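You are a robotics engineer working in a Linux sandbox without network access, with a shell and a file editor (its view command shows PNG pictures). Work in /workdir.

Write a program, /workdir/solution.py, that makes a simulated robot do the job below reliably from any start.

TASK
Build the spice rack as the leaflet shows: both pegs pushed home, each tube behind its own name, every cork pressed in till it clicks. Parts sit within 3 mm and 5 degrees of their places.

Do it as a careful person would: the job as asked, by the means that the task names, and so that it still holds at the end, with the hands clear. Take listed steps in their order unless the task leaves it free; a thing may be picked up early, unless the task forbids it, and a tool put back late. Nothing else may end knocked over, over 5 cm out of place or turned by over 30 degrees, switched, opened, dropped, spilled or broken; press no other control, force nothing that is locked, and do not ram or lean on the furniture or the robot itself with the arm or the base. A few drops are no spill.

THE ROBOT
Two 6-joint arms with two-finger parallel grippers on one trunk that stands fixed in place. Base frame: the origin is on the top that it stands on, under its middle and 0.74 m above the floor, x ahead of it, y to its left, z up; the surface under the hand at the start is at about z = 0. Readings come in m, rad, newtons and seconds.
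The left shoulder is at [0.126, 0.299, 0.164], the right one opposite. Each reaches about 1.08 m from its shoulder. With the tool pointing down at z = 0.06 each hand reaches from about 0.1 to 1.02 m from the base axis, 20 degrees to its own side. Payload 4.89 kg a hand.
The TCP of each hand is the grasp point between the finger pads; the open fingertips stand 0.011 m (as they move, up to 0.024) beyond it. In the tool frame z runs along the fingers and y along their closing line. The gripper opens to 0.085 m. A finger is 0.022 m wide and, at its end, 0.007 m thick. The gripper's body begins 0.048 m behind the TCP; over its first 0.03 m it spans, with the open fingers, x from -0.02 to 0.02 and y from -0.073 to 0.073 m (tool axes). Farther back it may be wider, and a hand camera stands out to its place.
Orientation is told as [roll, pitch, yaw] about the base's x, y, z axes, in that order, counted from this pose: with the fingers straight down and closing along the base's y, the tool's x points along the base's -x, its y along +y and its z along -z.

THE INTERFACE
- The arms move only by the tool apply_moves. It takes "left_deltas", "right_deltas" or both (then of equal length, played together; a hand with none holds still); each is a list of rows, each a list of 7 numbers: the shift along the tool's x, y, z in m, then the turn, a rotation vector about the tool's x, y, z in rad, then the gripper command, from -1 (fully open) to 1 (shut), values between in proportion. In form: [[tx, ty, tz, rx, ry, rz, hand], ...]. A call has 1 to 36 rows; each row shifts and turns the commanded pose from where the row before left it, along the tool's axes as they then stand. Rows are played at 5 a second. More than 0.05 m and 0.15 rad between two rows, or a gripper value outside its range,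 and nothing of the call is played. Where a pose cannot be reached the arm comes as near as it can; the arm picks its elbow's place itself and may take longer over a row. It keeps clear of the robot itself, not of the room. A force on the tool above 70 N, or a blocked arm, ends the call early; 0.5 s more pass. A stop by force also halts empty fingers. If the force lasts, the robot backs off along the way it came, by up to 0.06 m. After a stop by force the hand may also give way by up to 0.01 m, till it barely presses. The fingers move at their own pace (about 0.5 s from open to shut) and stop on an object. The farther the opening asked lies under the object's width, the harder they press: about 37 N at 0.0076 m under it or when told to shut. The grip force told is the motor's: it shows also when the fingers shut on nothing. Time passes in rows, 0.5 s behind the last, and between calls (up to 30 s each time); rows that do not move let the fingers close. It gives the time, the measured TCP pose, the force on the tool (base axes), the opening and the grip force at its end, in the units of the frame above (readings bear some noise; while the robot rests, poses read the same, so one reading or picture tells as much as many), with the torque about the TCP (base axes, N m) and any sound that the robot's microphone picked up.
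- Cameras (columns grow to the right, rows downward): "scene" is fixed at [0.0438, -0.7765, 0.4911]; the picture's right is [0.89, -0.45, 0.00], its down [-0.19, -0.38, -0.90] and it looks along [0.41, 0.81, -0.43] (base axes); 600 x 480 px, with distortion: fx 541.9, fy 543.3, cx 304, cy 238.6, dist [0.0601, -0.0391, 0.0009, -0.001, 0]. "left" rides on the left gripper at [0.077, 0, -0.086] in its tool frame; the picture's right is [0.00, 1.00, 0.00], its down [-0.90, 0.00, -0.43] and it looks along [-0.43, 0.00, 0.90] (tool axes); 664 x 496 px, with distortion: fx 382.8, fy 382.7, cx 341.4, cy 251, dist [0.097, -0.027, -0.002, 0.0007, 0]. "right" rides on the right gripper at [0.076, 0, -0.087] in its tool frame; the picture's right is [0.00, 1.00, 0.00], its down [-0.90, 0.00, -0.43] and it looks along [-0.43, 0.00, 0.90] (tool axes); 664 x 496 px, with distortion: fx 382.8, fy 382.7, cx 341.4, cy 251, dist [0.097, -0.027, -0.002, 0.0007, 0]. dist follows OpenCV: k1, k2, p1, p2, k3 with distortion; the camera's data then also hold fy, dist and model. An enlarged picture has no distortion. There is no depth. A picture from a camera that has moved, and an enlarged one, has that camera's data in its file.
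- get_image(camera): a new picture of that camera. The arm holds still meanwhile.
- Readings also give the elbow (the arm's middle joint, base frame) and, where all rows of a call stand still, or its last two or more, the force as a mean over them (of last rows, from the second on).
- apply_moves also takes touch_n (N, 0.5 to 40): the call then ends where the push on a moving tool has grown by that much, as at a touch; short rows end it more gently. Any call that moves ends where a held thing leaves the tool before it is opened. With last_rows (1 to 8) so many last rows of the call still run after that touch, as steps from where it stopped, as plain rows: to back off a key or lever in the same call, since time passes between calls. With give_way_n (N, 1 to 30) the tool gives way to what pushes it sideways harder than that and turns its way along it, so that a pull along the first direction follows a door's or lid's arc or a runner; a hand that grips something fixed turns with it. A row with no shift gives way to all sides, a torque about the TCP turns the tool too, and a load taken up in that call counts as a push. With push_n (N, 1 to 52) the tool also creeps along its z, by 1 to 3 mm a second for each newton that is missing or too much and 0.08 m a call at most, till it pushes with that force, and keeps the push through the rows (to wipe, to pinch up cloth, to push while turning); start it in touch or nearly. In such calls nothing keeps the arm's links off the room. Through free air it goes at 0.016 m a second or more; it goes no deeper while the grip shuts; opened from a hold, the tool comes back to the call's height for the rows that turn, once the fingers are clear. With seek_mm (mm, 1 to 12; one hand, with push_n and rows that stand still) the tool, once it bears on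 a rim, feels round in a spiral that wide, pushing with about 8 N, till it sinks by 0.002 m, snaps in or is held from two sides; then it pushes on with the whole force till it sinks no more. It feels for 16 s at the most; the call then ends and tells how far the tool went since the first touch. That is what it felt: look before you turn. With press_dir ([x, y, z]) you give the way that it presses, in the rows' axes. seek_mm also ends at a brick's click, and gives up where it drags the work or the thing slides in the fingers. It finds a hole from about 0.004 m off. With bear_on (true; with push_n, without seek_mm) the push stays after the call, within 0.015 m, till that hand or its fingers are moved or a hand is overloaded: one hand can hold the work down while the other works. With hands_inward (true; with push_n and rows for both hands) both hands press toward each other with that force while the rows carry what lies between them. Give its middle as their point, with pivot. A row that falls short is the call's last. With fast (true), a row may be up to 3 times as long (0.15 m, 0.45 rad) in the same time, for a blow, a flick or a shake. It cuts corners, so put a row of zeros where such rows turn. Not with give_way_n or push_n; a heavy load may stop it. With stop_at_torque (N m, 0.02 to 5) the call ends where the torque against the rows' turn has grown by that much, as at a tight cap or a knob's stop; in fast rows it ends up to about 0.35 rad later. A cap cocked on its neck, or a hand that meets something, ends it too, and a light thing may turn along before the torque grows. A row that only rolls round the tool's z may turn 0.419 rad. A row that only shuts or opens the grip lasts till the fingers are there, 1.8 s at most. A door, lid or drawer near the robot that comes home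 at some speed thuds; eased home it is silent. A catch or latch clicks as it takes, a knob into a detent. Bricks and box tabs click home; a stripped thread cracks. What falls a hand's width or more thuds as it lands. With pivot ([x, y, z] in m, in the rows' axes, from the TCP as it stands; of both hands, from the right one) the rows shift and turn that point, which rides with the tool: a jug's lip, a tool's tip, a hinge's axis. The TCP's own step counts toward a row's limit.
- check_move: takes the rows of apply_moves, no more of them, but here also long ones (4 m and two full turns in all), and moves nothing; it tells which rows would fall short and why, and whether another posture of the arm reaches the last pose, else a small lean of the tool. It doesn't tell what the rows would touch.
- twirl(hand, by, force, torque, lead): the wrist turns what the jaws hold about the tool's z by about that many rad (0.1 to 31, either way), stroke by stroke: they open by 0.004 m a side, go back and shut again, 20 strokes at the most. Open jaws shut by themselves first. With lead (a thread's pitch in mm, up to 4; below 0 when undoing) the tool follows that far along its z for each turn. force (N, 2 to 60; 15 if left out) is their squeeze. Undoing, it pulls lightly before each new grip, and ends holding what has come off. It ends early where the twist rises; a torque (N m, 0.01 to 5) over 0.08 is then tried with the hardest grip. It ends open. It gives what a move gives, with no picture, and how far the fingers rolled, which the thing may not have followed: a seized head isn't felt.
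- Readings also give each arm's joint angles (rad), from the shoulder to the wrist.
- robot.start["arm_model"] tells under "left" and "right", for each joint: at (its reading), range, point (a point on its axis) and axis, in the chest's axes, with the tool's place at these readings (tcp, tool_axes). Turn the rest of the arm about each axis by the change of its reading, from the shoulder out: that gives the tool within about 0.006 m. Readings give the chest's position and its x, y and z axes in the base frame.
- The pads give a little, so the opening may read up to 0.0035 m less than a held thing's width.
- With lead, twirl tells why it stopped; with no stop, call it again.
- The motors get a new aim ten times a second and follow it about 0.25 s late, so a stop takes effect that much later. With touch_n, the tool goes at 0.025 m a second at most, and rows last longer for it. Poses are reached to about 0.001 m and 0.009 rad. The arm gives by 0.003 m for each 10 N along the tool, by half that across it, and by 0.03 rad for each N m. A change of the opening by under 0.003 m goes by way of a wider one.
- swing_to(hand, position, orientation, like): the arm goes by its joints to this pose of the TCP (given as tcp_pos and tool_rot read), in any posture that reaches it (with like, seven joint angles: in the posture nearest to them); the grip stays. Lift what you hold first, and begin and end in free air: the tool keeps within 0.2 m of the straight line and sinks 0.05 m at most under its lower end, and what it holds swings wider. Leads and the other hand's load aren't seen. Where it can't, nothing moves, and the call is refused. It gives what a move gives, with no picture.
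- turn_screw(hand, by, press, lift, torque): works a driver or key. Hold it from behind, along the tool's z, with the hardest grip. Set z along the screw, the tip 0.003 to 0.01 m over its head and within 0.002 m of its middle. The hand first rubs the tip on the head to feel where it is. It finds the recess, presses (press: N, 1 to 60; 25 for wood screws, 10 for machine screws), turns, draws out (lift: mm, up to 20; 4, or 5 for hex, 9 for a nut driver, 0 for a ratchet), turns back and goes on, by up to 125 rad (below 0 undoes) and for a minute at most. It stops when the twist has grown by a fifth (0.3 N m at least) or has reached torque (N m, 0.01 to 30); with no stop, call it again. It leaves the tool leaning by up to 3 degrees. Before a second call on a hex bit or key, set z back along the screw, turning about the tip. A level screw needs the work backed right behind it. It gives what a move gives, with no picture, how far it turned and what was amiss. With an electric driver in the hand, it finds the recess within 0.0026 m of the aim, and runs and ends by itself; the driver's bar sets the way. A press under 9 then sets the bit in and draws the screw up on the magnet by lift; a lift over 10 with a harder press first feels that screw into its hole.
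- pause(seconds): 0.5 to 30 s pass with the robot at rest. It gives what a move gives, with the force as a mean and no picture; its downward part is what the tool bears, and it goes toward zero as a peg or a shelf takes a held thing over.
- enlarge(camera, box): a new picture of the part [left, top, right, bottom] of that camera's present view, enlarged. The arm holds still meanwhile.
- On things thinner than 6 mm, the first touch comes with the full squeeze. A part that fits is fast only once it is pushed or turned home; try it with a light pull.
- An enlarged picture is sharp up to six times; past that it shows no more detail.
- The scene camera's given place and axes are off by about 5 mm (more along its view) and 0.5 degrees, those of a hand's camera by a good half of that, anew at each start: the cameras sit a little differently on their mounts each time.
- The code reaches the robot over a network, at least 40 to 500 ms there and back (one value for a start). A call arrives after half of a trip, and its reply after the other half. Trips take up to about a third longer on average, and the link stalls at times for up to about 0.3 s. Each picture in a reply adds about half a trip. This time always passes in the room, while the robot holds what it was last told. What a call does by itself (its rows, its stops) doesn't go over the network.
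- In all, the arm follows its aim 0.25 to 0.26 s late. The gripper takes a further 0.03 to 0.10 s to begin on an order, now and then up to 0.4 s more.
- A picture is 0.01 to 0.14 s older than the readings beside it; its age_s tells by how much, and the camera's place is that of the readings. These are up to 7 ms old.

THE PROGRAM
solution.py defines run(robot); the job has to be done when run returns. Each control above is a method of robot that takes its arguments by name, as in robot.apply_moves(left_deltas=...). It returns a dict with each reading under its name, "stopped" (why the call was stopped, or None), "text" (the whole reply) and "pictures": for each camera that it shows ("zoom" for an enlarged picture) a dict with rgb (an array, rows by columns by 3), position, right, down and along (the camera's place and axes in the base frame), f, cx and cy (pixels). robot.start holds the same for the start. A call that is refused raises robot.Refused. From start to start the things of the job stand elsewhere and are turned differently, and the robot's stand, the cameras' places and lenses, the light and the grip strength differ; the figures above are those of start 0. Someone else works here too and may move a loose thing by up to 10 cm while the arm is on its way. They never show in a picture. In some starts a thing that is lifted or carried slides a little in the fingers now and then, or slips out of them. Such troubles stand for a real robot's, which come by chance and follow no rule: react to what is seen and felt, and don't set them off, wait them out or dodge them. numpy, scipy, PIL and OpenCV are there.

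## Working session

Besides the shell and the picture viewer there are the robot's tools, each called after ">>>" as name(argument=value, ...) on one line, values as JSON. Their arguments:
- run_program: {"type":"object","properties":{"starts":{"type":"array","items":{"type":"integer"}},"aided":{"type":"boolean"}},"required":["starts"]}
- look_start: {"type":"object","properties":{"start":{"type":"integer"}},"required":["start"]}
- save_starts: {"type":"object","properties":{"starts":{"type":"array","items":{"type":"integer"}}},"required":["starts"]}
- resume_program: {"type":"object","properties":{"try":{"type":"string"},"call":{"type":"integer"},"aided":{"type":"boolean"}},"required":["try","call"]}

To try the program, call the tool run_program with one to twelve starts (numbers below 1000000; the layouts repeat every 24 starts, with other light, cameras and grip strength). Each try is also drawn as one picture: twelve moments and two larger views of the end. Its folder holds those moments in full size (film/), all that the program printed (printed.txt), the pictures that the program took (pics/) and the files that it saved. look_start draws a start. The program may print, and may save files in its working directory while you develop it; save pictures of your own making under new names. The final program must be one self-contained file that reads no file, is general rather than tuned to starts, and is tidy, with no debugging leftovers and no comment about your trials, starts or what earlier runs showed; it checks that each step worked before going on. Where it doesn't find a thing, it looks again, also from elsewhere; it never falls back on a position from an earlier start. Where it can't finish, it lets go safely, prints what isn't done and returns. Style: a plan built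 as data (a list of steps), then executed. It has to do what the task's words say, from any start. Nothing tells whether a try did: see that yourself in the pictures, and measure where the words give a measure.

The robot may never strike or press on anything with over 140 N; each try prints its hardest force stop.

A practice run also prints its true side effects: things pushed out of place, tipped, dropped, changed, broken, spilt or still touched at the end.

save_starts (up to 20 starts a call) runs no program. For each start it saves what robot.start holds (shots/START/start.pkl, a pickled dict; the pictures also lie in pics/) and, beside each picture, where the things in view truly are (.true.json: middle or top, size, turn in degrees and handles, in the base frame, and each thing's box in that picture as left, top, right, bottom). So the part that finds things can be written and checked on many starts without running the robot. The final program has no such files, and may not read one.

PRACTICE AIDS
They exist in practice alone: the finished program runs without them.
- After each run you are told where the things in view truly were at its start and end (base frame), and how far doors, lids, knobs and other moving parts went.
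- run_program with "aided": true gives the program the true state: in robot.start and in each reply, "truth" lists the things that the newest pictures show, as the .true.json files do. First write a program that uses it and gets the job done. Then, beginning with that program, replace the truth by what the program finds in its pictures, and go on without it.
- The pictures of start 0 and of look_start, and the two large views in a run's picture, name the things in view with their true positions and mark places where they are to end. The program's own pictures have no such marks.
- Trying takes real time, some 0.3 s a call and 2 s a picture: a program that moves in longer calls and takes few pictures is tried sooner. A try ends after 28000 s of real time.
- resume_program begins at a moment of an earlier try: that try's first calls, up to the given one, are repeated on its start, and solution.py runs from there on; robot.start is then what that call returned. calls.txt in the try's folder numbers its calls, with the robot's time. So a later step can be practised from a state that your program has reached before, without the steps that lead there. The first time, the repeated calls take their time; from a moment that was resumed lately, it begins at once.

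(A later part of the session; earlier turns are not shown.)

View /tmp/last_check.png

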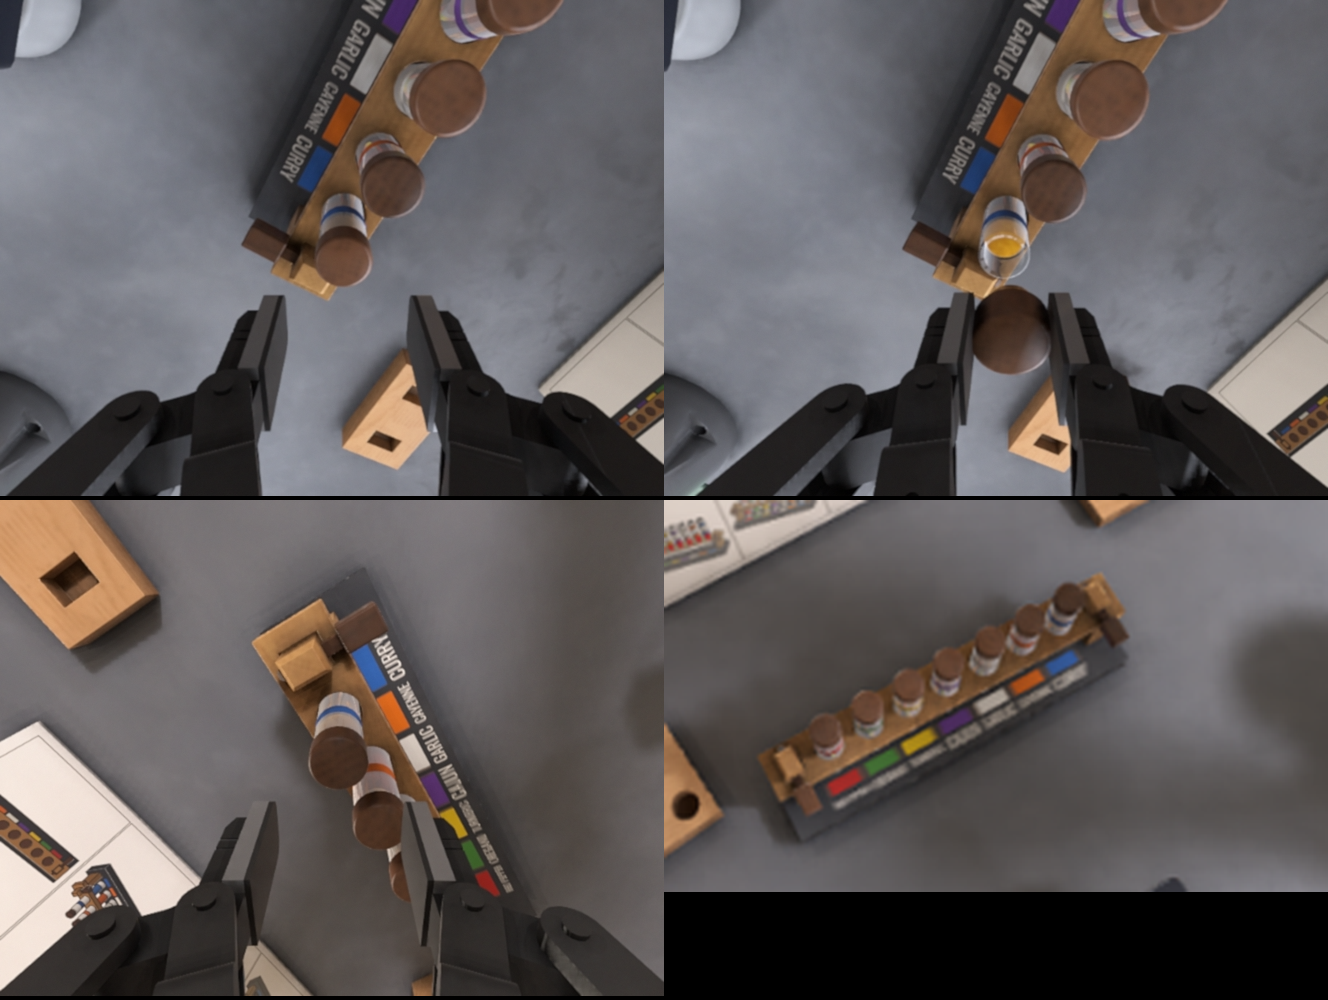

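```bash
cd /workdir && grep -n -i "click" solution.py; echo; grep -n "^def \|^class \|    def " solution.py | sed -n 1,220p; ls src dev
```

```text
1406:        self.clicked = False
1413:        self.clicked |= "snap" in reply["text"]
1672:            if self.clicked or short < release * MM + SUNK:
1688:        self.clicked = False
1705:            seat, self.clicked = seat_of(step, table), False
1711:            if self.clicked or short < handling.caught * MM:
1715:                return self.clicked if step.kind == "cork" else short < 1.5 * MM

26:class Trouble(Exception):
30:class NoWay(Trouble):
34:class Stuck(Trouble):
40:def pose(position=(0, 0, 0), rotation=None):
48:def turn(vector):
52:def flat(x=0.0, y=0.0, z=0.0, yaw=0.0):
56:def nudged(T, step):
61:def shifted(T, shift):
65:def raised(T, height):
69:def backed(tool, distance):
73:def difference(A, B):
78:def place(T, points):
82:def heading(T):
86:def norm(v):
106:def lawful(q):
110:def forward(hand, q):
139:def inverse(hand, poses):
158:def fingertip(gap):
163:def gripper_spheres(gap):
177:def arm_spheres(hand, q, riders):
186:def column(start, end, radius, count):
200:def solid(centre, half, radius=0.0):
205:def segment(a, b):
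214:def rectangle(centre, half):
221:def circle(centre, radius):
227:def ring(z, radius, up=0):
272:class Thing:
282:    def points(self):
286:    def middle(self):
291:    def top(self):
295:    def foot(self):
300:def fixed_edges(kind):
313:def outline(kind, eye):
325:def distance_from(solids, points):
334:def distance_to(things, points):
343:def sphere_gaps(centres, radii, others):
351:class Table:
354:    def __init__(self):
359:    def all(self, kind):
362:    def named(self, name):
365:    def parts_for(self, step):
373:    def anchor(self):
377:    def move_rack(self, part, T):
384:    def forget(self, thing):
389:    def doubts(self, thing):
393:    def room(self, hand, q, riders, other_arm, ignore=()):
410:def tone_of(rgb):
416:def grain_of(tone):
424:class View:
427:    def __init__(self, picture, arm, robot_spheres):
436:    def T(self):
440:    def eye(self):
444:    def table_tone(self):
448:    def tone(self, uv):
452:    def depth_of(self, spheres):
468:    def project(self, points):
478:    def shows(self, points):
485:    def pixels_per_metre(self, point):
489:def sample(image, uv):
495:def hidden(things, eye, points):
514:def visible_edges(thing, view, around):
525:def agreement(grain, uv, normals):
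531:def facing(thing, skin, view, around):
538:def off_colour(cork, view, around):
546:def support(thing, views, around):
557:def sweep(thing, views, freedom, around):
582:class Matches:
591:    def misses(self):
595:def matches(thing, view, around, reach):
616:def least_squares(found, apply, size, tolerance):
620:    def misses(x):
632:def fit(thing, views, freedom, around=()):
642:def sliding(distance, angle):
647:def calibrate(arm, plinth, views):
657:        def apply(x):
671:def tipped(height, x=0.0, y=0.0):
694:def silhouette(view, things):
707:def layer(views, masks, grid, by_edges):
720:def pattern(kind, T, z, cells, by_edges):
736:def candidates(kind, views, known, low, high, count, level=0):
764:def lying_freedom(thing, distance):
771:def tilting_freedom(thing):
776:def overlaps(thing, others):
780:def restings(kind, spot, step):
789:def askew(thing, views, others):
802:def best_resting(thing, views, around):
811:def cork_on(tube, views, known):
822:def of_its_wood(thing, views, known):
832:def perched(kind, views, known):
843:def in_sockets(views, known):
851:def search(kind, count, views, known, table, least=FOUND):
867:def tubes_in(holder, views, known):
876:def border(views, known, axis, near, far):
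893:def colour(thing, skin, views, around):
904:def patch_colours(plinth, views, around):
920:def aimed(eye, target, yaw):
928:def straight(A, B, count):
933:def paced(poses):
945:class Arm:
948:    def __init__(self, cell, hand):
957:    def read(self, name):
961:    def T(self):
965:    def q(self):
969:    def other(self):
973:    def overlap(self):
977:    def riders(self):
986:    def spheres(self, q):
990:    def room(self, poses, riders, ignore=(), other_q=PARKED):
1000:    def crowding(self, moves, riders, ignore=()):
1009:    def rows(self, poses):
1014:    def falls_short(self, reply, poses):
1021:    def play(self, poses, **options):
1035:    def grip(self, gap):
1039:    def let_go(self, gap):
1045:    def follow(self, poses):
1051:    def glide(self, goal):
1054:    def rise(self, height):
1061:    def aim(self, goal):
1069:    def feel(self, goal, force=5, pace=5 * MM):
1075:    def mean_force(self):
1079:    def route(self, goal):
1087:        def clear(leg, need):
1091:        def lifts(T, room):
1096:        def across(A, B):
1118:    def travel(self, goal, then=()):
1132:    def park(self):
1136:    def look(self):
1140:    def look_from(self, eye, target, yaw):
1155:class Step:
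1173:class Handling:
1207:class Seat:
1214:    def out(self):
1219:class Grasp:
1232:def holds(kind):
1246:def taking(tool):
1251:def seat_of(step, table):
1256:def resting_place(T):
1260:def from_above(tools):
1265:def best_grasp(arms, things, seat):
1298:def best_push(arms, thing, seat, reach):
1316:def best_drag(arms, table, thing):
1335:def free_places(table, thing):
1346:def halfway(arms, table, things, seat, limit):
1359:def best_way(arms, table, things, seat):
1380:def well_seen(thing, views, around):
1384:def leaning(distance, angle):
1389:def held_freedom(tool, T):
1397:class Cell:
1400:    def __init__(self, robot):
1408:    def call(self, control, **arguments):
1420:    def survey(self, again=0):
1430:    def circle_over(self, arm, point, height, yaws):
1439:    def set_up(self):
1467:    def take_stock(self, views, leniency=0):
1484:    def find_tubes(self, views):
1500:    def follow_rack(self, views):
1510:    def stands_out(self, step, views):
1521:    def fallen_in(self, step, views):
1532:    def seek(self, step):
1553:    def reach_for(self, step):
1570:    def draw_out(self, thing):
1582:    def measure_part(self, thing, view):
1595:    def pick(self, grasp):
1626:    def measure_hold(self, arm, view):
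1648:    def measure_seat(self, step, view):
1661:    def lead_in(self, arm, goal, seat, force, release=0):
1680:    def set_down(self, arm, T, opening):
1695:    def put_in(self, grasp, step):
1721:    def push_home(self, step, out):
1738:    def press_down(self, name):
1745:    def bring(self, step):
1755:    def check(self, step):
1766:    def build(self, step):
1781:    def make_safe(self):
1798:    def carry_out(self, step):
1812:def run(robot):
dev:
a.png
b.png
b_with_pads.py.txt
build.sh
c1_with_pads.py.txt
cal0.npy
cmcheck.py
fitdims.py
holds.py
holdset.py
holdtune.py
kin.py
lib0.py
lib1.py
lib2.py
lint.py
m0.png
m1.png
m2.png
m3.png
mk.py
mont.py
mounts.pkl
off.py
ortho.py
rec.py
sum.py
t_drop.py
t_move.py
t_plan.py
t_survey.py
tiles.py
truth.pkl
truth.py
views.py
vis0.py
wrap.py

src:
a_geom.py
b_world.py
c1_edges.py
c2_search.py
d_arm.py
e_plan.py
f_cell.py
```

```bash
cd /workdir && sed -n 1150,1400p solution.py
```

```text
# ---------------------------------------------------------------- the plan

@dataclass(frozen=True, eq=False)
class Step:
    """Builds one part in: it is put at a seat that is given in the frame of another part."""
    name: str
    kind: str
    onto: str
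    seat: np.ndarray


PLAN = [
    *(Step(f"upright {n}", "upright", "plinth", flat(x * MM, ROW * MM, 10 * MM)) for n, x in enumerate(ENDS, 1)),
    Step("rail", "rail", "plinth", flat(0, ROW * MM, 76 * MM)),
    *(Step(f"peg {n}", "peg", f"upright {n}", flat(0, -14 * MM, 84.5 * MM)) for n in (1, 2)),
    *(Step(f"tube {n}", "tube", "plinth", flat(x * MM, ROW * MM, 14 * MM)) for n, x in enumerate(POCKETS, 1)),
    *(Step(f"cork {n}", "cork", f"tube {n}", flat(0, 0, 118 * MM)) for n in range(1, 8)),
]


@dataclass(frozen=True)
class Handling:
    """How a kind of part is gripped and put in. Lengths are in mm, in the part's frame."""
    grips: list  # point, closing axis, width, and how far the fingertips pass the point
    spins: int  # turns about its z at which it looks the same
    hovers: list  # from its seat to places where the camera sees that seat
    entry: tuple  # from its seat to where the way in begins
    caught: float  # this near to its seat it stays in when let go
    push: tuple  # where the shut fingertips push it home
    force: float = 6  # newtons, at which the way in ends
    release: float = 0  # how far short of its seat the hand lets go
    seen: float = FOUND  # the support at which it counts as seen in its seat


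X, Y = np.eye(3)[:2]
HANDLING = {
    "upright": Handling([((0, 0, 65), X, 18, 14), ((0, 0, 50), Y, 44, 8), ((0, 0, 30), Y, 44, 4)], spins=2,
                        hovers=[(0, 0, 60)], entry=(0, 0, 18), caught=7, push=(0, 0, 101)),
    "rail": Handling([((0, 0, 7), Y, 44, 4)], spins=2, hovers=[(0, 70, 70), (0, -90, 70)],
                     entry=(0, 0, 39), caught=20, push=(20, 0, 14)),
    "peg": Handling([((0, -23, 0), X, 16, 5.5), ((0, -23, 0), -X, 16, 5.5), ((0, 10, 0), X, 8, 5.5)], spins=1,
                    hovers=[(0, 37, 55), (0, 10, 75)], entry=(0, -43, 1), caught=22, push=(0, -32, -4),
                    force=3, release=15, seen=0.3),  # a gripped peg would jam if it went all the way
    "tube": Handling([((0, 0, 105), Y, 24.8, 18), ((0, 0, 112), Y, 24.8, 4), ((0, 0, 60), Y, 24.8, 4)], spins=24,
                     hovers=[(0, 0, 120)], entry=(0, 0, 80), caught=14, push=(0, 0, 130), force=10),
    "cork": Handling([((0, 0, 18.5), Y, 26.3, 8), ((0, 0, 13), Y, 26.3, 4), ((0, 0, 12.7), UP, 25.5, 7)], spins=24,
                     hovers=[(0, 0, 55)], entry=(0, 0, 16), caught=7, push=(0, 0, 25.5), force=12),
}
LEANS = (0, 8, -8, 15, -15, 30, -30, 45, -45, 90, -90, 135, -135, 180)
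STAND_OFF = 0.06
SHUT_TIPS = np.array([11, 7]) * MM  # half the width and half the thickness of the shut fingertips
MIDDLE = np.array([0.35, -0.05, 0])  # of the part of the table that both arms reach well


@dataclass(eq=False)
class Seat:
    """Where a thing is to go; entry and hovers are shifts from there, as in Handling."""
    T: np.ndarray
    entry: np.ndarray
    hovers: list

    @property
    def out(self):
        return self.entry / norm(self.entry)


@dataclass(eq=False)
class Grasp:
    """A way to bring a thing to its seat."""
    cost: float
    arm: Arm
    thing: Thing
    hold: np.ndarray  # the thing's pose in the tool frame
    width: float
    opening: float
    spin: np.ndarray  # how the thing is turned in its seat, where it looks the same
    hover: int


@cache
def holds(kind):
    """Holds of a kind as (cost, pose in the tool frame, width, opening), the plainest first."""
    found = []
    for rank, (point, across, width, depth) in enumerate(HANDLING[kind].grips):
        for lean, shallower, slack in product(np.radians(LEANS), (0, 4, 9), (16, 7)):
            if shallower <= 11 * np.sin(abs(lean)) + 2:
                z = turn(lean * across) @ (X if across[2] else -UP)
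                tcp = np.array(point) * MM + z * ((depth - shallower) * MM - fingertip(width * MM))
                cost = 0.7 * rank + min(4 * abs(lean), 3) + shallower / 4 + (slack < 10)
                found.append((cost, inv(pose(tcp, np.c_[np.cross(across, z), across, z])), width * MM,
                              (width + slack) * MM))
    return sorted(found, key=lambda hold: hold[0])


def taking(tool):
    """The poses that the tool passes as it takes a thing at this pose."""
    return [backed(tool, STAND_OFF), backed(tool, STAND_OFF / 2), tool, raised(tool, 0.03), raised(tool, 0.08)]


def seat_of(step, table):
    T, handling = table.named(step.onto).T @ step.seat, HANDLING[step.kind]
    return Seat(T, T[:3, :3] @ handling.entry * MM, np.array(handling.hovers) @ T[:3, :3].T * MM)


def resting_place(T):
    return Seat(T, 0.025 * UP, [0.06 * UP])


def from_above(tools):
    """Which tool poses point well down, with the fingers closing along a nearly level line."""
    return (tools[..., 2, 2] < -0.6) & (np.abs(tools[..., 2, 1]) < 0.23)


def best_grasp(arms, things, seat):
    """The arm, thing and hold that bring one of the things to the seat most easily, or None."""
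    kind = things[0].kind
    spins = np.array([flat(yaw=yaw) for yaw in np.linspace(0, 2 * np.pi, HANDLING[kind].spins, endpoint=False)])
    best = None
    for (plain, hold, width, opening), arm in product(holds(kind), arms):
        plain += 0.5 * (np.abs(arm.other.q - PARKED).max() > 0.05)
        puts = seat.T @ spins @ inv(hold)
        takes = {thing: thing.T @ spins @ inv(hold) for thing in things}
        takes = {thing: tools for thing, tools in takes.items() if from_above(tools).any()}
        if best and plain > best.cost or not takes or not from_above(puts).any():
            continue
        fingers, good = gripper_spheres(opening), from_above(puts)
        putting = np.full((len(seat.hovers), len(spins)), np.inf)
        for costs, hover in zip(putting, seat.hovers):
            costs[good] = arm.crowding([[T, backed(T, STAND_OFF), shifted(T, seat.entry), shifted(T, hover)]
                                        for T in puts[good]], fingers, things)
        for thing, tools in takes.items() if np.isfinite(putting).any() else []:
            getting, good = np.full(len(spins), np.inf), from_above(tools)
            getting[good] = arm.crowding([taking(T) for T in tools[good]], fingers, [thing])
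            roll, seat_roll = (np.nan_to_num(inverse(arm.hand, poses)[:, 5]) for poses in (tools, puts))
            tried = thing.failures[arm.hand] + arm.cell.table.doubts(thing) * arm.cell.dice.uniform(1, 3)
            costs = plain + tried + getting[:, None] + putting.min(axis=0)
            costs += 0.05 * (np.abs(roll[:, None] - seat_roll) + np.abs(roll[:, None]) + np.abs(seat_roll))
            if kind == "tube":  # its label is to face the way that the plinth's names do
                costs += 1 - np.eye(len(spins))
            i, j = np.unravel_index(np.argmin(costs), costs.shape)
            if costs[i, j] < (best.cost if best else np.inf):
                best = Grasp(costs[i, j], arm, thing, hold @ inv(spins[i]), width, opening,
                             spins[j] @ inv(spins[i]), int(np.argmin(putting[:, j])))
    return best


def best_push(arms, thing, seat, reach):
    """The arm and tool pose with which shut fingertips push the thing home from that far out."""
    tips = place(seat.T, np.array(HANDLING[thing.kind].push) * MM)
    yaws = heading(seat.T) + np.radians([90, 270] if thing.kind == "peg" else np.arange(0, 360, 30))
    tools = [flat(*tips, yaw) @ DOWN @ pose(rotation=turn(lean * X))
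             for yaw, lean in product(yaws, np.radians([0, 8, -8, 15, -15, 30, -30]))]
    tools = [shifted(backed(T, fingertip(0)), np.abs(seat.out @ T[:3, :2]) @ SHUT_TIPS * seat.out) for T in tools]
    starts = [shifted(tool, reach * seat.out) for tool in tools]
    moves = [[tool, start, backed(start, STAND_OFF)] for tool, start in zip(tools, starts)]
    costs = np.array([arm.crowding(moves, gripper_spheres(0), [thing])
                      + [0.1 * norm(difference(tool, arm.T) * [5, 5, 5, 1, 1, 1]) + 4 * norm(tool[:2, 2])
                         for tool in tools] for arm in arms])
    i, j = np.unravel_index(np.argmin(costs), costs.shape)
    if np.isinf(costs[i, j]):
        raise Trouble(f"no room to push the {thing.kind} home")
    return arms[i], tools[j]


def best_drag(arms, table, thing):
    """The arm, tool pose and shift with which shut fingertips draw the thing out into free room."""
    others, points = [t for t in table.things if t is not thing], thing.points
    top = points[points[:, 2] > points[:, 2].max() - 1.5 * MM].mean(axis=0)
    ways = [turn((0, 0, yaw)) @ X * 0.04 for yaw in np.radians(np.arange(0, 360, 15))]
    way = min(ways, key=lambda way: norm(thing.middle + way - MIDDLE)
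              + sum(np.exp(-distance_to(others, points + share * way) / 0.03).mean() for share in (0.3, 1)))
    options = []
    for arm, yaw, lean in product(arms, np.radians(np.arange(0, 360, 30)), np.linspace(-0.75, 0.75, 7)):
        corner = np.array([-np.sign(lean) * SHUT_TIPS[0], 0, fingertip(0)])
        tool = flat(*top, yaw) @ DOWN @ pose(rotation=turn(lean * Y)) @ pose(-corner)
        moves = [[backed(tool, STAND_OFF), tool, shifted(tool, way)]]
        options.append((arm.crowding(moves, gripper_spheres(0), [thing])[0] + 4 * abs(lean), arm, tool))
    cost, arm, tool = min(options, key=lambda option: option[0])
    if np.isinf(cost) or top[2] > 0.05:
        raise Trouble(f"no way to grip the {thing.kind}, nor to draw it out")
    return arm, tool, way


def free_places(table, thing):
    """Poses at which the thing could be set down, the roomy ones first."""
    others = [t for t in table.things if t is not thing]
    spots = np.mgrid[0.24:0.5:0.02, -0.36:0.4:0.02, 0:1].reshape(3, -1).T
    room = np.minimum(distance_to(others, spots), 0.08) - 0.1 * norm(spots - MIDDLE)
    for _ in range(4):
        spot = spots[np.argmax(room)]
        room[norm(spots - spot) < 0.1] = -1
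        yield from (t.T for t in restings(thing.kind, spot, 45) if distance_to(others, t.points).min() > 0.012)


def halfway(arms, table, things, seat, limit):
    """A grasp and a resting place from which a thing goes on to its seat at a cost under the limit."""
    for thing in things:
        for T in free_places(table, thing) if best_grasp(arms, [thing], resting_place(thing.T)) else []:
            grasp = best_grasp(arms, [thing], resting_place(T))
            if grasp:
                now, thing.T = thing.T, T @ grasp.spin
                onward, thing.T = best_grasp(arms, [thing], seat), now
                if onward and onward.cost < limit:
                    return grasp, resting_place(T)
    return None


def best_way(arms, table, things, seat):
    """A grasp, or None, and where to set the thing down first if it lies badly for its seat."""
    direct = best_grasp(arms, things, seat)
    if direct and direct.hold[2, 2] < -0.8:
        return direct, None
    return halfway(arms, table, things, seat, direct.cost - 2 if direct else np.inf) or (direct, None)


# ---------------------------------------------------------------- carrying the plan out

STOCK = {"leaflet": 1, "rail": 1, "block": 1, "holder": 1, "tube": 7, "upright": 2, "peg": 2, "cork": 7}
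SURVEY = {  # where each camera stands, half a metre up, and the point of the table that it looks at
    "left": [((0.47, 0.36), (0.52, 0.42)), ((0.28, 0.28), (0.3, 0.36)),
             ((0.48, 0.08), (0.54, 0.06)), ((0.22, 0.05), (0.2, 0.0))],
    "right": [((0.24, -0.16), (0.22, -0.32)), ((0.49, -0.22), (0.54, -0.38)),
              ((0.47, -0.08), (0.48, -0.14)), ((0.3, -0.02), (0.3, 0.02))],
}
ATTEMPTS = 9
SUNK = 7 * MM  # a part that stops farther than this from its goal has met a rim


def well_seen(thing, views, around):
    return sum(len(visible_edges(thing, view, around)[0]) for view in views) > 0.4 * len(fixed_edges(thing.kind))


def leaning(distance, angle):
    """The freedom of a part that stands in a socket."""
    return np.diag([0, 0, 0, angle, angle, 0])[3:5].tolist() + np.diag([distance] * 2 + [0] * 4)[:2].tolist()


def held_freedom(tool, T):
    """How a thing at pose T may be off in the fingers of the tool, if it has not slid."""
    x, y, z = tool[:3, :3].T
    lever = T[:3, 3] - place(tool, (0, 0, 0.015))
    shifts = [np.r_[shift, 0, 0, 0] for shift in (0.003 * x, 0.0025 * y)]
    return np.array(shifts + [np.r_[np.cross(axis, lever), axis] for axis in (0.01 * x, 0.015 * y, 0.01 * z)])


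class Cell:
    """The robot at its table."""

    def __init__(self, robot):
```

```bash
cd /workdir && sed -n 1400,1827p solution.py
```

```text
    def __init__(self, robot):
        self.robot, self.reply = robot, robot.start
        self.table, self.dice = Table(), np.random.default_rng(0)
        self.arms = [Arm(self, hand) for hand in HANDS]
        self.busy = self.arms[0]  # the arm that works on the present step
        self.colours = None  # of the plinth's patches, in the order of its pockets
        self.clicked = False

    def call(self, control, **arguments):
        try:
            reply = getattr(self.robot, control)(**arguments)
        except self.robot.Refused as refusal:
            raise NoWay(str(refusal)) from refusal
        self.clicked |= "snap" in reply["text"]
        if control == "apply_moves":
            self.reply = reply
        return reply

    # ---- finding things

    def survey(self, again=0):
        """Views of the whole table; each further survey takes them from other sides."""
        views = []
        for arm in self.arms[::-1]:
            for eye, target in SURVEY[arm.hand]:
                shift = self.dice.uniform(-0.06, 0.06, 3) * (again > 0)
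                with suppress(Trouble):
                    views.append(arm.look_from(np.r_[eye, 0.5] + shift, np.r_[target, 0], 0.9 * np.sin(2 * again)))
        return views

    def circle_over(self, arm, point, height, yaws):
        views = []
        for yaw in yaws:
            out = np.array([np.cos(yaw), np.sin(yaw), 0])
            centre = np.array([*point[:2], 0])
            with suppress(Trouble):
                views.append(arm.look_from(centre - 0.06 * out + height * UP, centre + 0.03 * out, yaw))
        return views

    def set_up(self):
        """Finds the plinth, calibrates both cameras on it, and then finds all else."""
        table = self.table
        for arm in self.arms:
            arm.rise(0.42 - arm.T[2, 3])
        for again in range(3):
            views = self.survey(again)
            own = {arm: [view for view in views if view.arm is arm] for arm in self.arms}
            found = [(support(plinth, own[arm], []), plinth) for arm in self.arms
                     for plinth in search("plinth", 1, own[arm], [], table)]
            if not found:
                continue
            plinth = max(found, key=lambda pair: pair[0])[1]
            for arm, side in zip(self.arms, (0.6, -0.6)):
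                own[arm] += self.circle_over(arm, plinth.middle, 0.33, side + np.array([-1.9, -0.6, 0.6, 1.9]))
            if all(calibrate(arm, plinth, [v for v in own[arm] if well_seen(plinth, [v], [])]) for arm in self.arms):
                break
        else:
            raise Trouble("the plinth was not found")
        views = sum(own.values(), [])
        plinth.name, plinth.built = "plinth", True
        table.things = [plinth] + search("leaflet", 1, views, [plinth], table)
        table.high = np.array([border(views, table.things, 0, 0.66, 0.9) or table.high[0],
                               border(views, table.things, 1, 0.52, 0.9) or table.high[1]])
        table.low[1] = border(views, table.things, 1, -0.44, -0.8) or table.low[1]
        self.colours = patch_colours(plinth, views, table.things)
        self.take_stock(views)

    def take_stock(self, views, leniency=0):
        """Drops from the model what the views show to be gone, and seeks all that is missing."""
        table = self.table
        for thing in [t for t in table.things if not t.built and well_seen(t, views, table.things)]:
            if fit(thing, views, lying_freedom(thing, 0.004), table.things) < FOUND:
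                table.forget(thing)
        if well_seen(table.anchor, views, table.things) and not self.follow_rack(views):
            for plinth in search("plinth", 1, views, [t for t in table.things if not t.built], table):
                table.move_rack(table.named("plinth"), plinth.T)
        for kind, count in STOCK.items():
            missing = count - len(table.all(kind))
            if missing and kind == "tube":
                self.find_tubes(views)
            elif missing:
                table.things += search(kind, missing, views, table.things, table, FOUND - leniency * (kind in WOODEN))
        table.last_seen = None

    def find_tubes(self, views):
        """Adds the missing tubes, each named after the patch on the plinth that has its colour."""
        table = self.table
        wanted = [n for n in range(7) if table.named(f"tube {n + 1}") is None]
        tubes = [tube for holder in table.all("holder") for tube in tubes_in(holder, views, table.things)]
        if len(tubes) < len(wanted):
            tubes += search("tube", len(wanted) - len(tubes) + 1, views, table.things + tubes, table)
        if not tubes:
            return
        colours = [colour(tube, LABEL_SKIN, views, table.things + tubes) for tube in tubes]
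        unlike = cdist(colours, self.colours[wanted], "sqeuclidean")
        for i, j in zip(*linear_sum_assignment(unlike + 0.1 * np.arange(len(tubes))[:, None])):
            if unlike[i, j] < 0.5:
                tubes[i].name = f"tube {wanted[j] + 1}"
                table.things.append(tubes[i])

    def follow_rack(self, views):
        """Measures where the rack stands now; tells whether it was found."""
        anchor = self.table.anchor
        before = anchor.T
        found = fit(anchor, views, sliding(0.006, 0.025), self.table.things) > FOUND
        now, anchor.T = anchor.T, before
        if found:
            self.table.move_rack(anchor, now)
        return found

    def stands_out(self, step, views):
        """How far the step's part is seen to stand out of its seat, or None if it is not in it."""
        self.follow_rack(views)
        seat, others = seat_of(step, self.table), [t for t in self.table.things if t.name != step.name]
        freedom = np.array([np.r_[0.004 * seat.out, 0, 0, 0], *leaning(0.001, 0.02)])
        guesses = [Thing(step.kind, shifted(seat.T, out * MM * seat.out))
                   for out in range(0, HANDLING[step.kind].caught + 4, 7)]
        scores = [fit(guess, views, freedom, others) for guess in guesses]
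        seen = max(scores) > HANDLING[step.kind].seen
        return difference(guesses[np.argmax(scores)].T, seat.T)[:3] @ seat.out if seen else None

    def fallen_in(self, step, views):
        """A missing part that has fallen onto the step's seat, or into it, as a list of one or none."""
        table = self.table
        if step.kind == "cork":
            score, cork = cork_on(table.named(step.onto), views, table.things)
            if score - 0.06 * table.doubts(cork) > (FOUND + SURE) / 2:
                return [cork]
        part = Thing(step.kind, seat_of(step, table).T, step.name, built=True)
        likely = table.named(step.name) is None and table.doubts(part) < 2
        return [part] if likely and self.stands_out(step, views) is not None else []

    def seek(self, step):
        """Looks again, by turns where a thing was last and all over, till a part for the step is known."""
        table = self.table
        for again in range(5):
            near, lost = table.last_seen, [t.middle for t in table.forgotten if t.kind == step.kind]
            if near is None and table.parts_for(step):
                return
            if again == 2 and lost:
                near = lost[-1]
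            if near is None:
                views = self.survey(again + 1)
            else:
                views = self.circle_over(self.arms[int(near[1] > 0)], near, 0.45 - 0.03 * again, (-1.2, 0, 1.2))
            self.take_stock(views, leniency=0.03 * again)
            if len(table.all(step.kind)) < STOCK[step.kind]:
                table.things += self.fallen_in(step, views)
        if not table.parts_for(step):
            raise LookupError(f"no part for {step.name} was found")

    # ---- taking and putting

    def reach_for(self, step):
        """Brings a hand before a part; returns the grasp, and where it has to be set down first, if at all."""
        for _ in range(12):
            parts, seat = self.table.parts_for(step), seat_of(step, self.table)
            grasp, spot = best_way(self.arms, self.table, parts, seat)
            if grasp is None:
                self.draw_out(parts[self.dice.integers(len(parts))])
                raise Trouble(f"the {step.kind} could not be gripped where it lay, and was drawn out")
            arm, tool = grasp.arm, grasp.thing.T @ inv(grasp.hold)
            grasp.thing.failures[arm.hand] += 0.7
            arm.other.park()
            self.busy, arm.gap = arm, grasp.opening
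            with suppress(NoWay):
                arm.travel(backed(tool, STAND_OFF), then=taking(tool))
                return grasp, spot
        raise Trouble(f"no {step.kind} can be reached")

    def draw_out(self, thing):
        """Draws a thing along the table with shut fingertips, away from what hems it in."""
        self.table.forget(thing)
        arm, tool, way = best_drag(self.arms, self.table, thing)
        arm.other.park()
        self.busy, arm.gap = arm, 0
        arm.travel(backed(tool, STAND_OFF), then=[tool, shifted(tool, way)])
        arm.feel(backed(tool, 0.012))
        if arm.feel(backed(tool, -0.006), 2, pace=1.5 * MM):
            arm.play(straight(arm.T, shifted(arm.T, way), 16), push_n=3, press_dir=(-UP @ arm.T[:3, :3]).tolist())
        arm.feel(backed(arm.T, 0.01))

    def measure_part(self, thing, view):
        """Measures from close by where a loose part is and, if there is any doubt, which way up."""
        things, thing.close_ups = self.table.things, [view, *thing.close_ups]
        seen = fit(thing, [view], lying_freedom(thing, 0.008), things)
        if seen < SURE:
            better, guess = best_resting(thing, thing.close_ups, things)
            if better > max(FOUND, support(thing, thing.close_ups, things) + 0.06):
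                thing.T = guess.T
                raise Trouble(f"the {thing.kind} lies another way than it seemed")
        if seen < FOUND:
            self.table.forget(thing)
            raise Trouble(f"the {thing.kind} is not where it was")

    def pick(self, grasp):
        arm, thing, table = grasp.arm, grasp.thing, self.table
        for _ in range(3):
            before = thing.T
            self.measure_part(thing, arm.look())
            tool = thing.T @ inv(grasp.hold)
            if norm(difference(thing.T, before) * [1, 1, 1, 0.05, 0.05, 0.05]) < 5 * MM:
                break
            arm.travel(backed(tool, STAND_OFF), then=taking(tool))
        if np.isinf(arm.crowding([[tool, backed(tool, STAND_OFF / 2)]], arm.riders(), [thing])):
            raise Trouble(f"no room to grip the {thing.kind} that way")
        arm.glide(backed(tool, STAND_OFF - 5 * MM))
        if arm.feel(tool):
            if norm(difference(arm.T, tool)[:3]) > 3 * MM:
                table.forget(thing)
                raise Trouble(f"the fingers met something on their way to the {thing.kind}")
            arm.glide(backed(arm.T, 2 * MM))
        arm.grip(0)
        if abs(arm.read("finger_gap") - grasp.width) > 3.5 * MM:
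            arm.grip(grasp.opening)
            table.forget(thing)
            raise Trouble(f"the fingers did not shut on the {thing.kind}")
        off = difference(inv(arm.T) @ thing.T, grasp.hold)
        arm.load, arm.origin, thing.close_ups = thing, thing.T, []
        arm.hold = nudged(grasp.hold, off * [1, 0, 1, 0, 1, 0])  # the fingers centre and square what they grip
        if arm.feel(shifted(arm.T, thing.way_out), 12):
            arm.feel(tool)
            arm.let_go(grasp.opening)
            raise Trouble(f"the {thing.kind} does not come free")
        thing.way_out = 0.03 * UP

    def measure_hold(self, arm, view):
        """Measures how the load sits in the fingers, where it may have slid or swung.

        To the camera a short slide looks much like a shift with a tilt, which is the less likely of the two.
        """
        load, tool = arm.load, arm.T
        load.T, others = tool @ arm.hold, [t for t in self.table.things if t is not load]
        firm = held_freedom(tool, load.T)
        slid = np.vstack([np.r_[0.004 * UP, 0, 0, 0], firm])
        ways = (slid, 0.02), (slid[[4, 0, 1, 2]] * [[10], [1], [1], [1]], 0.08)
        rated = []
        for slide, (freedom, doubt) in [(0, (firm, 0)), *product(np.arange(0, arm.overlap, 0.008), ways)]:
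            guess = Thing(load.kind, raised(load.T, -slide))
            score = fit(guess, [view], freedom, others)
            aside = abs((guess.middle - load.middle) @ tool[:3, 0])
            tilt = abs(difference(guess.T, load.T)[3:] @ tool[:3, 1])
            rated.append((score - doubt - min(0.1, 20 * aside + 3 * tilt), score, guess.T))
        _, score, T = max(rated, key=lambda row: row[0])
        if score < FOUND - 0.05:
            raise Trouble(f"the {load.kind} is not seen as it should be in the fingers")
        load.T, arm.hold = T, inv(tool) @ T

    def measure_seat(self, step, view):
        table = self.table
        if not self.follow_rack([view]):
            table.last_seen = table.anchor.middle
            raise Trouble("the rack is not where it was")
        base = table.named(step.onto)
        before = base.T
        freedom = sliding(0.0015, 0.004) if base.kind == "plinth" else np.array(leaning(0.001, 0.03))
        if fit(base, [view], freedom, table.things) < FOUND - 0.1:
            base.T = before
            if base.kind == "tube":  # plinth and uprights are where the rail shows them to be
                raise Trouble(f"{base.name} is not seen in its place")

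    def lead_in(self, arm, goal, seat, force, release=0):
        """Brings the tool from above to the goal by way of the entry; returns how far it fell short.

        Where the load meets a rim, it is drawn back a little and tried again on the side to which it was pushed.
        """
        start, end = shifted(goal, seat.entry), shifted(goal, (release * MM - force * GIVE) * seat.out)
        arm.glide(raised(start, max(0, arm.T[2, 3] - start[2, 3])))
        for _ in range(0 if arm.feel(start) else 5):
            arm.aim(start)
            arm.feel(end, force, pace=2.5 * MM)
            short = difference(arm.T, goal)[:3] @ seat.out
            if self.clicked or short < release * MM + SUNK:
                break
            aside = difference(arm.T, end)[:3] + GIVE * arm.mean_force()
            aside -= aside @ seat.out * seat.out
            end = shifted(end, aside / norm(aside) * min(norm(aside) + 0.5 * MM, 1.5 * MM))
            start = shifted(end, (difference(arm.T, end)[:3] @ seat.out + 4 * MM) * seat.out)
        return difference(arm.T, goal)[:3] @ seat.out

    def set_down(self, arm, T, opening):
        """Puts the load down on the table, or back into the holder, at pose T."""
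        spot, tool = resting_place(T), T @ inv(arm.hold)
        if np.isinf(arm.crowding([[raised(tool, 5 * MM), backed(tool, STAND_OFF)]], gripper_spheres(opening))):
            raise NoWay(f"no room to put the {arm.load.kind} down there")
        arm.travel(shifted(tool, spot.hovers[0]), then=[tool, backed(tool, STAND_OFF)])
        with suppress(Trouble):
            self.measure_hold(arm, arm.look())
        self.clicked = False
        if self.lead_in(arm, T @ inv(arm.hold), spot, force=4) > 2 * SUNK:
            arm.rise(0.03)
            raise Trouble(f"something is in the way where the {arm.load.kind} was to be put down")
        arm.let_go(opening).T = T
        arm.glide(backed(arm.T, STAND_OFF))

    def put_in(self, grasp, step):
        """Brings the load into its seat and lets go; tells whether it was felt to be home."""
        arm, thing, table, handling = grasp.arm, grasp.thing, self.table, HANDLING[step.kind]
        for _ in range(3):
            seat = seat_of(step, table)
            goal = seat.T @ grasp.spin @ inv(arm.hold)
            arm.travel(shifted(goal, seat.hovers[grasp.hover]), then=[shifted(goal, seat.entry), goal])
            view = arm.look()
            self.measure_hold(arm, view)
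            self.measure_seat(step, view)
            seat, self.clicked = seat_of(step, table), False
            goal = seat.T @ grasp.spin @ inv(arm.hold)
            way_in = [shifted(goal, seat.entry), shifted(goal, handling.release * MM * seat.out)]
            if np.isinf(arm.crowding([way_in], gripper_spheres(arm.read("finger_gap") + 7 * MM))):
                raise Trouble(f"no room to put the {thing.kind} in that way")
            short = self.lead_in(arm, goal, seat, handling.force, handling.release)
            if self.clicked or short < handling.caught * MM:
                arm.let_go(grasp.opening)
                thing.T, thing.name, thing.built = seat.T, step.name, True
                arm.glide(backed(arm.T, STAND_OFF))
                return self.clicked if step.kind == "cork" else short < 1.5 * MM
            print(f"{step.name}: stopped {short / MM:.0f} mm short of its seat")
            arm.feel(shifted(arm.T, max(0, 1.1 * norm(seat.entry) - short) * seat.out), 10)
        table.last_seen = seat.T[:3, 3]
        raise Stuck("it does not go in")

    def push_home(self, step, out):
        """Pushes a part that stands out of its seat with shut fingers; tells whether it got home."""
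        thing, seat, reach = self.table.named(step.name), seat_of(step, self.table), max(out, 0) + 6 * MM
        arm, tool = best_push(self.arms, thing, seat, reach)
        if arm is not self.busy:
            arm.other.park()
        self.busy, arm.gap = arm, 0
        start, force = shifted(tool, reach * seat.out), 1.5 * HANDLING[step.kind].force
        arm.travel(backed(start, STAND_OFF), then=[start, tool])
        if not arm.feel(start):
            arm.feel(shifted(tool, -force * GIVE * seat.out), force, pace=1.5 * MM)
        short = difference(arm.T, tool)[:3] @ seat.out
        arm.glide(shifted(arm.T, 6 * MM * seat.out))
        arm.gap = 0.05
        arm.glide(backed(arm.T, STAND_OFF))
        return short < 2 * MM

    def press_down(self, name):
        """Pushes a built part home again, since one that stuck in it may have lifted it."""
        for step in (step for step in PLAN if step.name == name):
            self.table.named(name).T = seat_of(step, self.table).T
            with suppress(Trouble):
                self.push_home(step, HANDLING[step.kind].caught * MM)

    def bring(self, step):
        """Fetches a part for the step and puts it in; tells whether it was felt to be home."""
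        for _ in range(3):
            grasp, spot = self.reach_for(step)
            self.pick(grasp)
            if spot is None:
                return self.put_in(grasp, step)
            self.set_down(grasp.arm, spot.T @ grasp.spin, grasp.opening)
        raise Trouble(f"the {step.kind} could not be turned the right way")

    def check(self, step):
        """Looks, from elsewhere too if need be, how far the step's part stands out of its seat."""
        thing = self.table.named(step.name)
        out = self.stands_out(step, [self.busy.look()])
        if out is None:
            out = self.stands_out(step, self.circle_over(self.busy, thing.middle, 0.36, (-1.2, 0, 1.2)))
        if out is None:
            self.table.forget(thing)
            raise Trouble("it is not in its seat")
        return out

    def build(self, step):
        self.seek(step)
        home = not self.table.parts_for(step)[0].built and self.bring(step)
        seat = seat_of(step, self.table)
        unsure = (2.5 + 2.5 * seat.out[2]) * MM  # from above, a height is seen less exactly
        out = self.check(step)
        for pushes in range(3):
            if home and out < unsure * (1, 1, 2)[pushes]:
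                return
            if pushes < 2:
                home, out = self.push_home(step, out), self.check(step)
        thing = self.table.named(step.name)
        thing.T, thing.built, thing.way_out = shifted(thing.T, out * seat.out), False, seat.entry
        raise Trouble("it does not go home, and is taken out again")

    def make_safe(self):
        """Puts down what a hand holds, and lifts that hand clear."""
        arm = self.busy
        opening = arm.read("finger_gap") + 8 * MM
        for T in [arm.origin, *free_places(self.table, arm.load)] if arm.load else []:
            if arm.load:
                with suppress(Trouble):
                    self.set_down(arm, T, opening)
        with suppress(Trouble):
            while arm.load and np.isfinite(arm.crowding([[raised(arm.T, -0.01)]], gripper_spheres(opening))):
                if arm.feel(raised(arm.T, -0.01), 3):
                    break
        if arm.load:
            self.table.forget(arm.let_go(opening))
        with suppress(Trouble):
            arm.rise(np.clip(0.22 - arm.T[2, 3], 0, 0.08))

    def carry_out(self, step):
        """Tries a step anew after each trouble; tells whether it was done."""
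        for _ in range(ATTEMPTS):
            try:
                self.build(step)
                return True
            except Trouble as trouble:
                print(f"{step.name}: {trouble}")
                self.make_safe()
                if isinstance(trouble, Stuck):
                    self.press_down(step.onto)
        return False


def run(robot):
    cell, left = Cell(robot), list(PLAN)
    try:
        cell.set_up()
        for step in PLAN:
            if cell.carry_out(step):
                left.remove(step)
            elif not any(part.built for part in cell.table.parts_for(step)):
                break
    except (Trouble, LookupError) as trouble:
        print("Stopped:", trouble)
        cell.make_safe()
    for arm in cell.arms:
        with suppress(Trouble):
            arm.park()
    print("Not done: " + ", ".join(step.name for step in left) if left else "The rack is built.")
```

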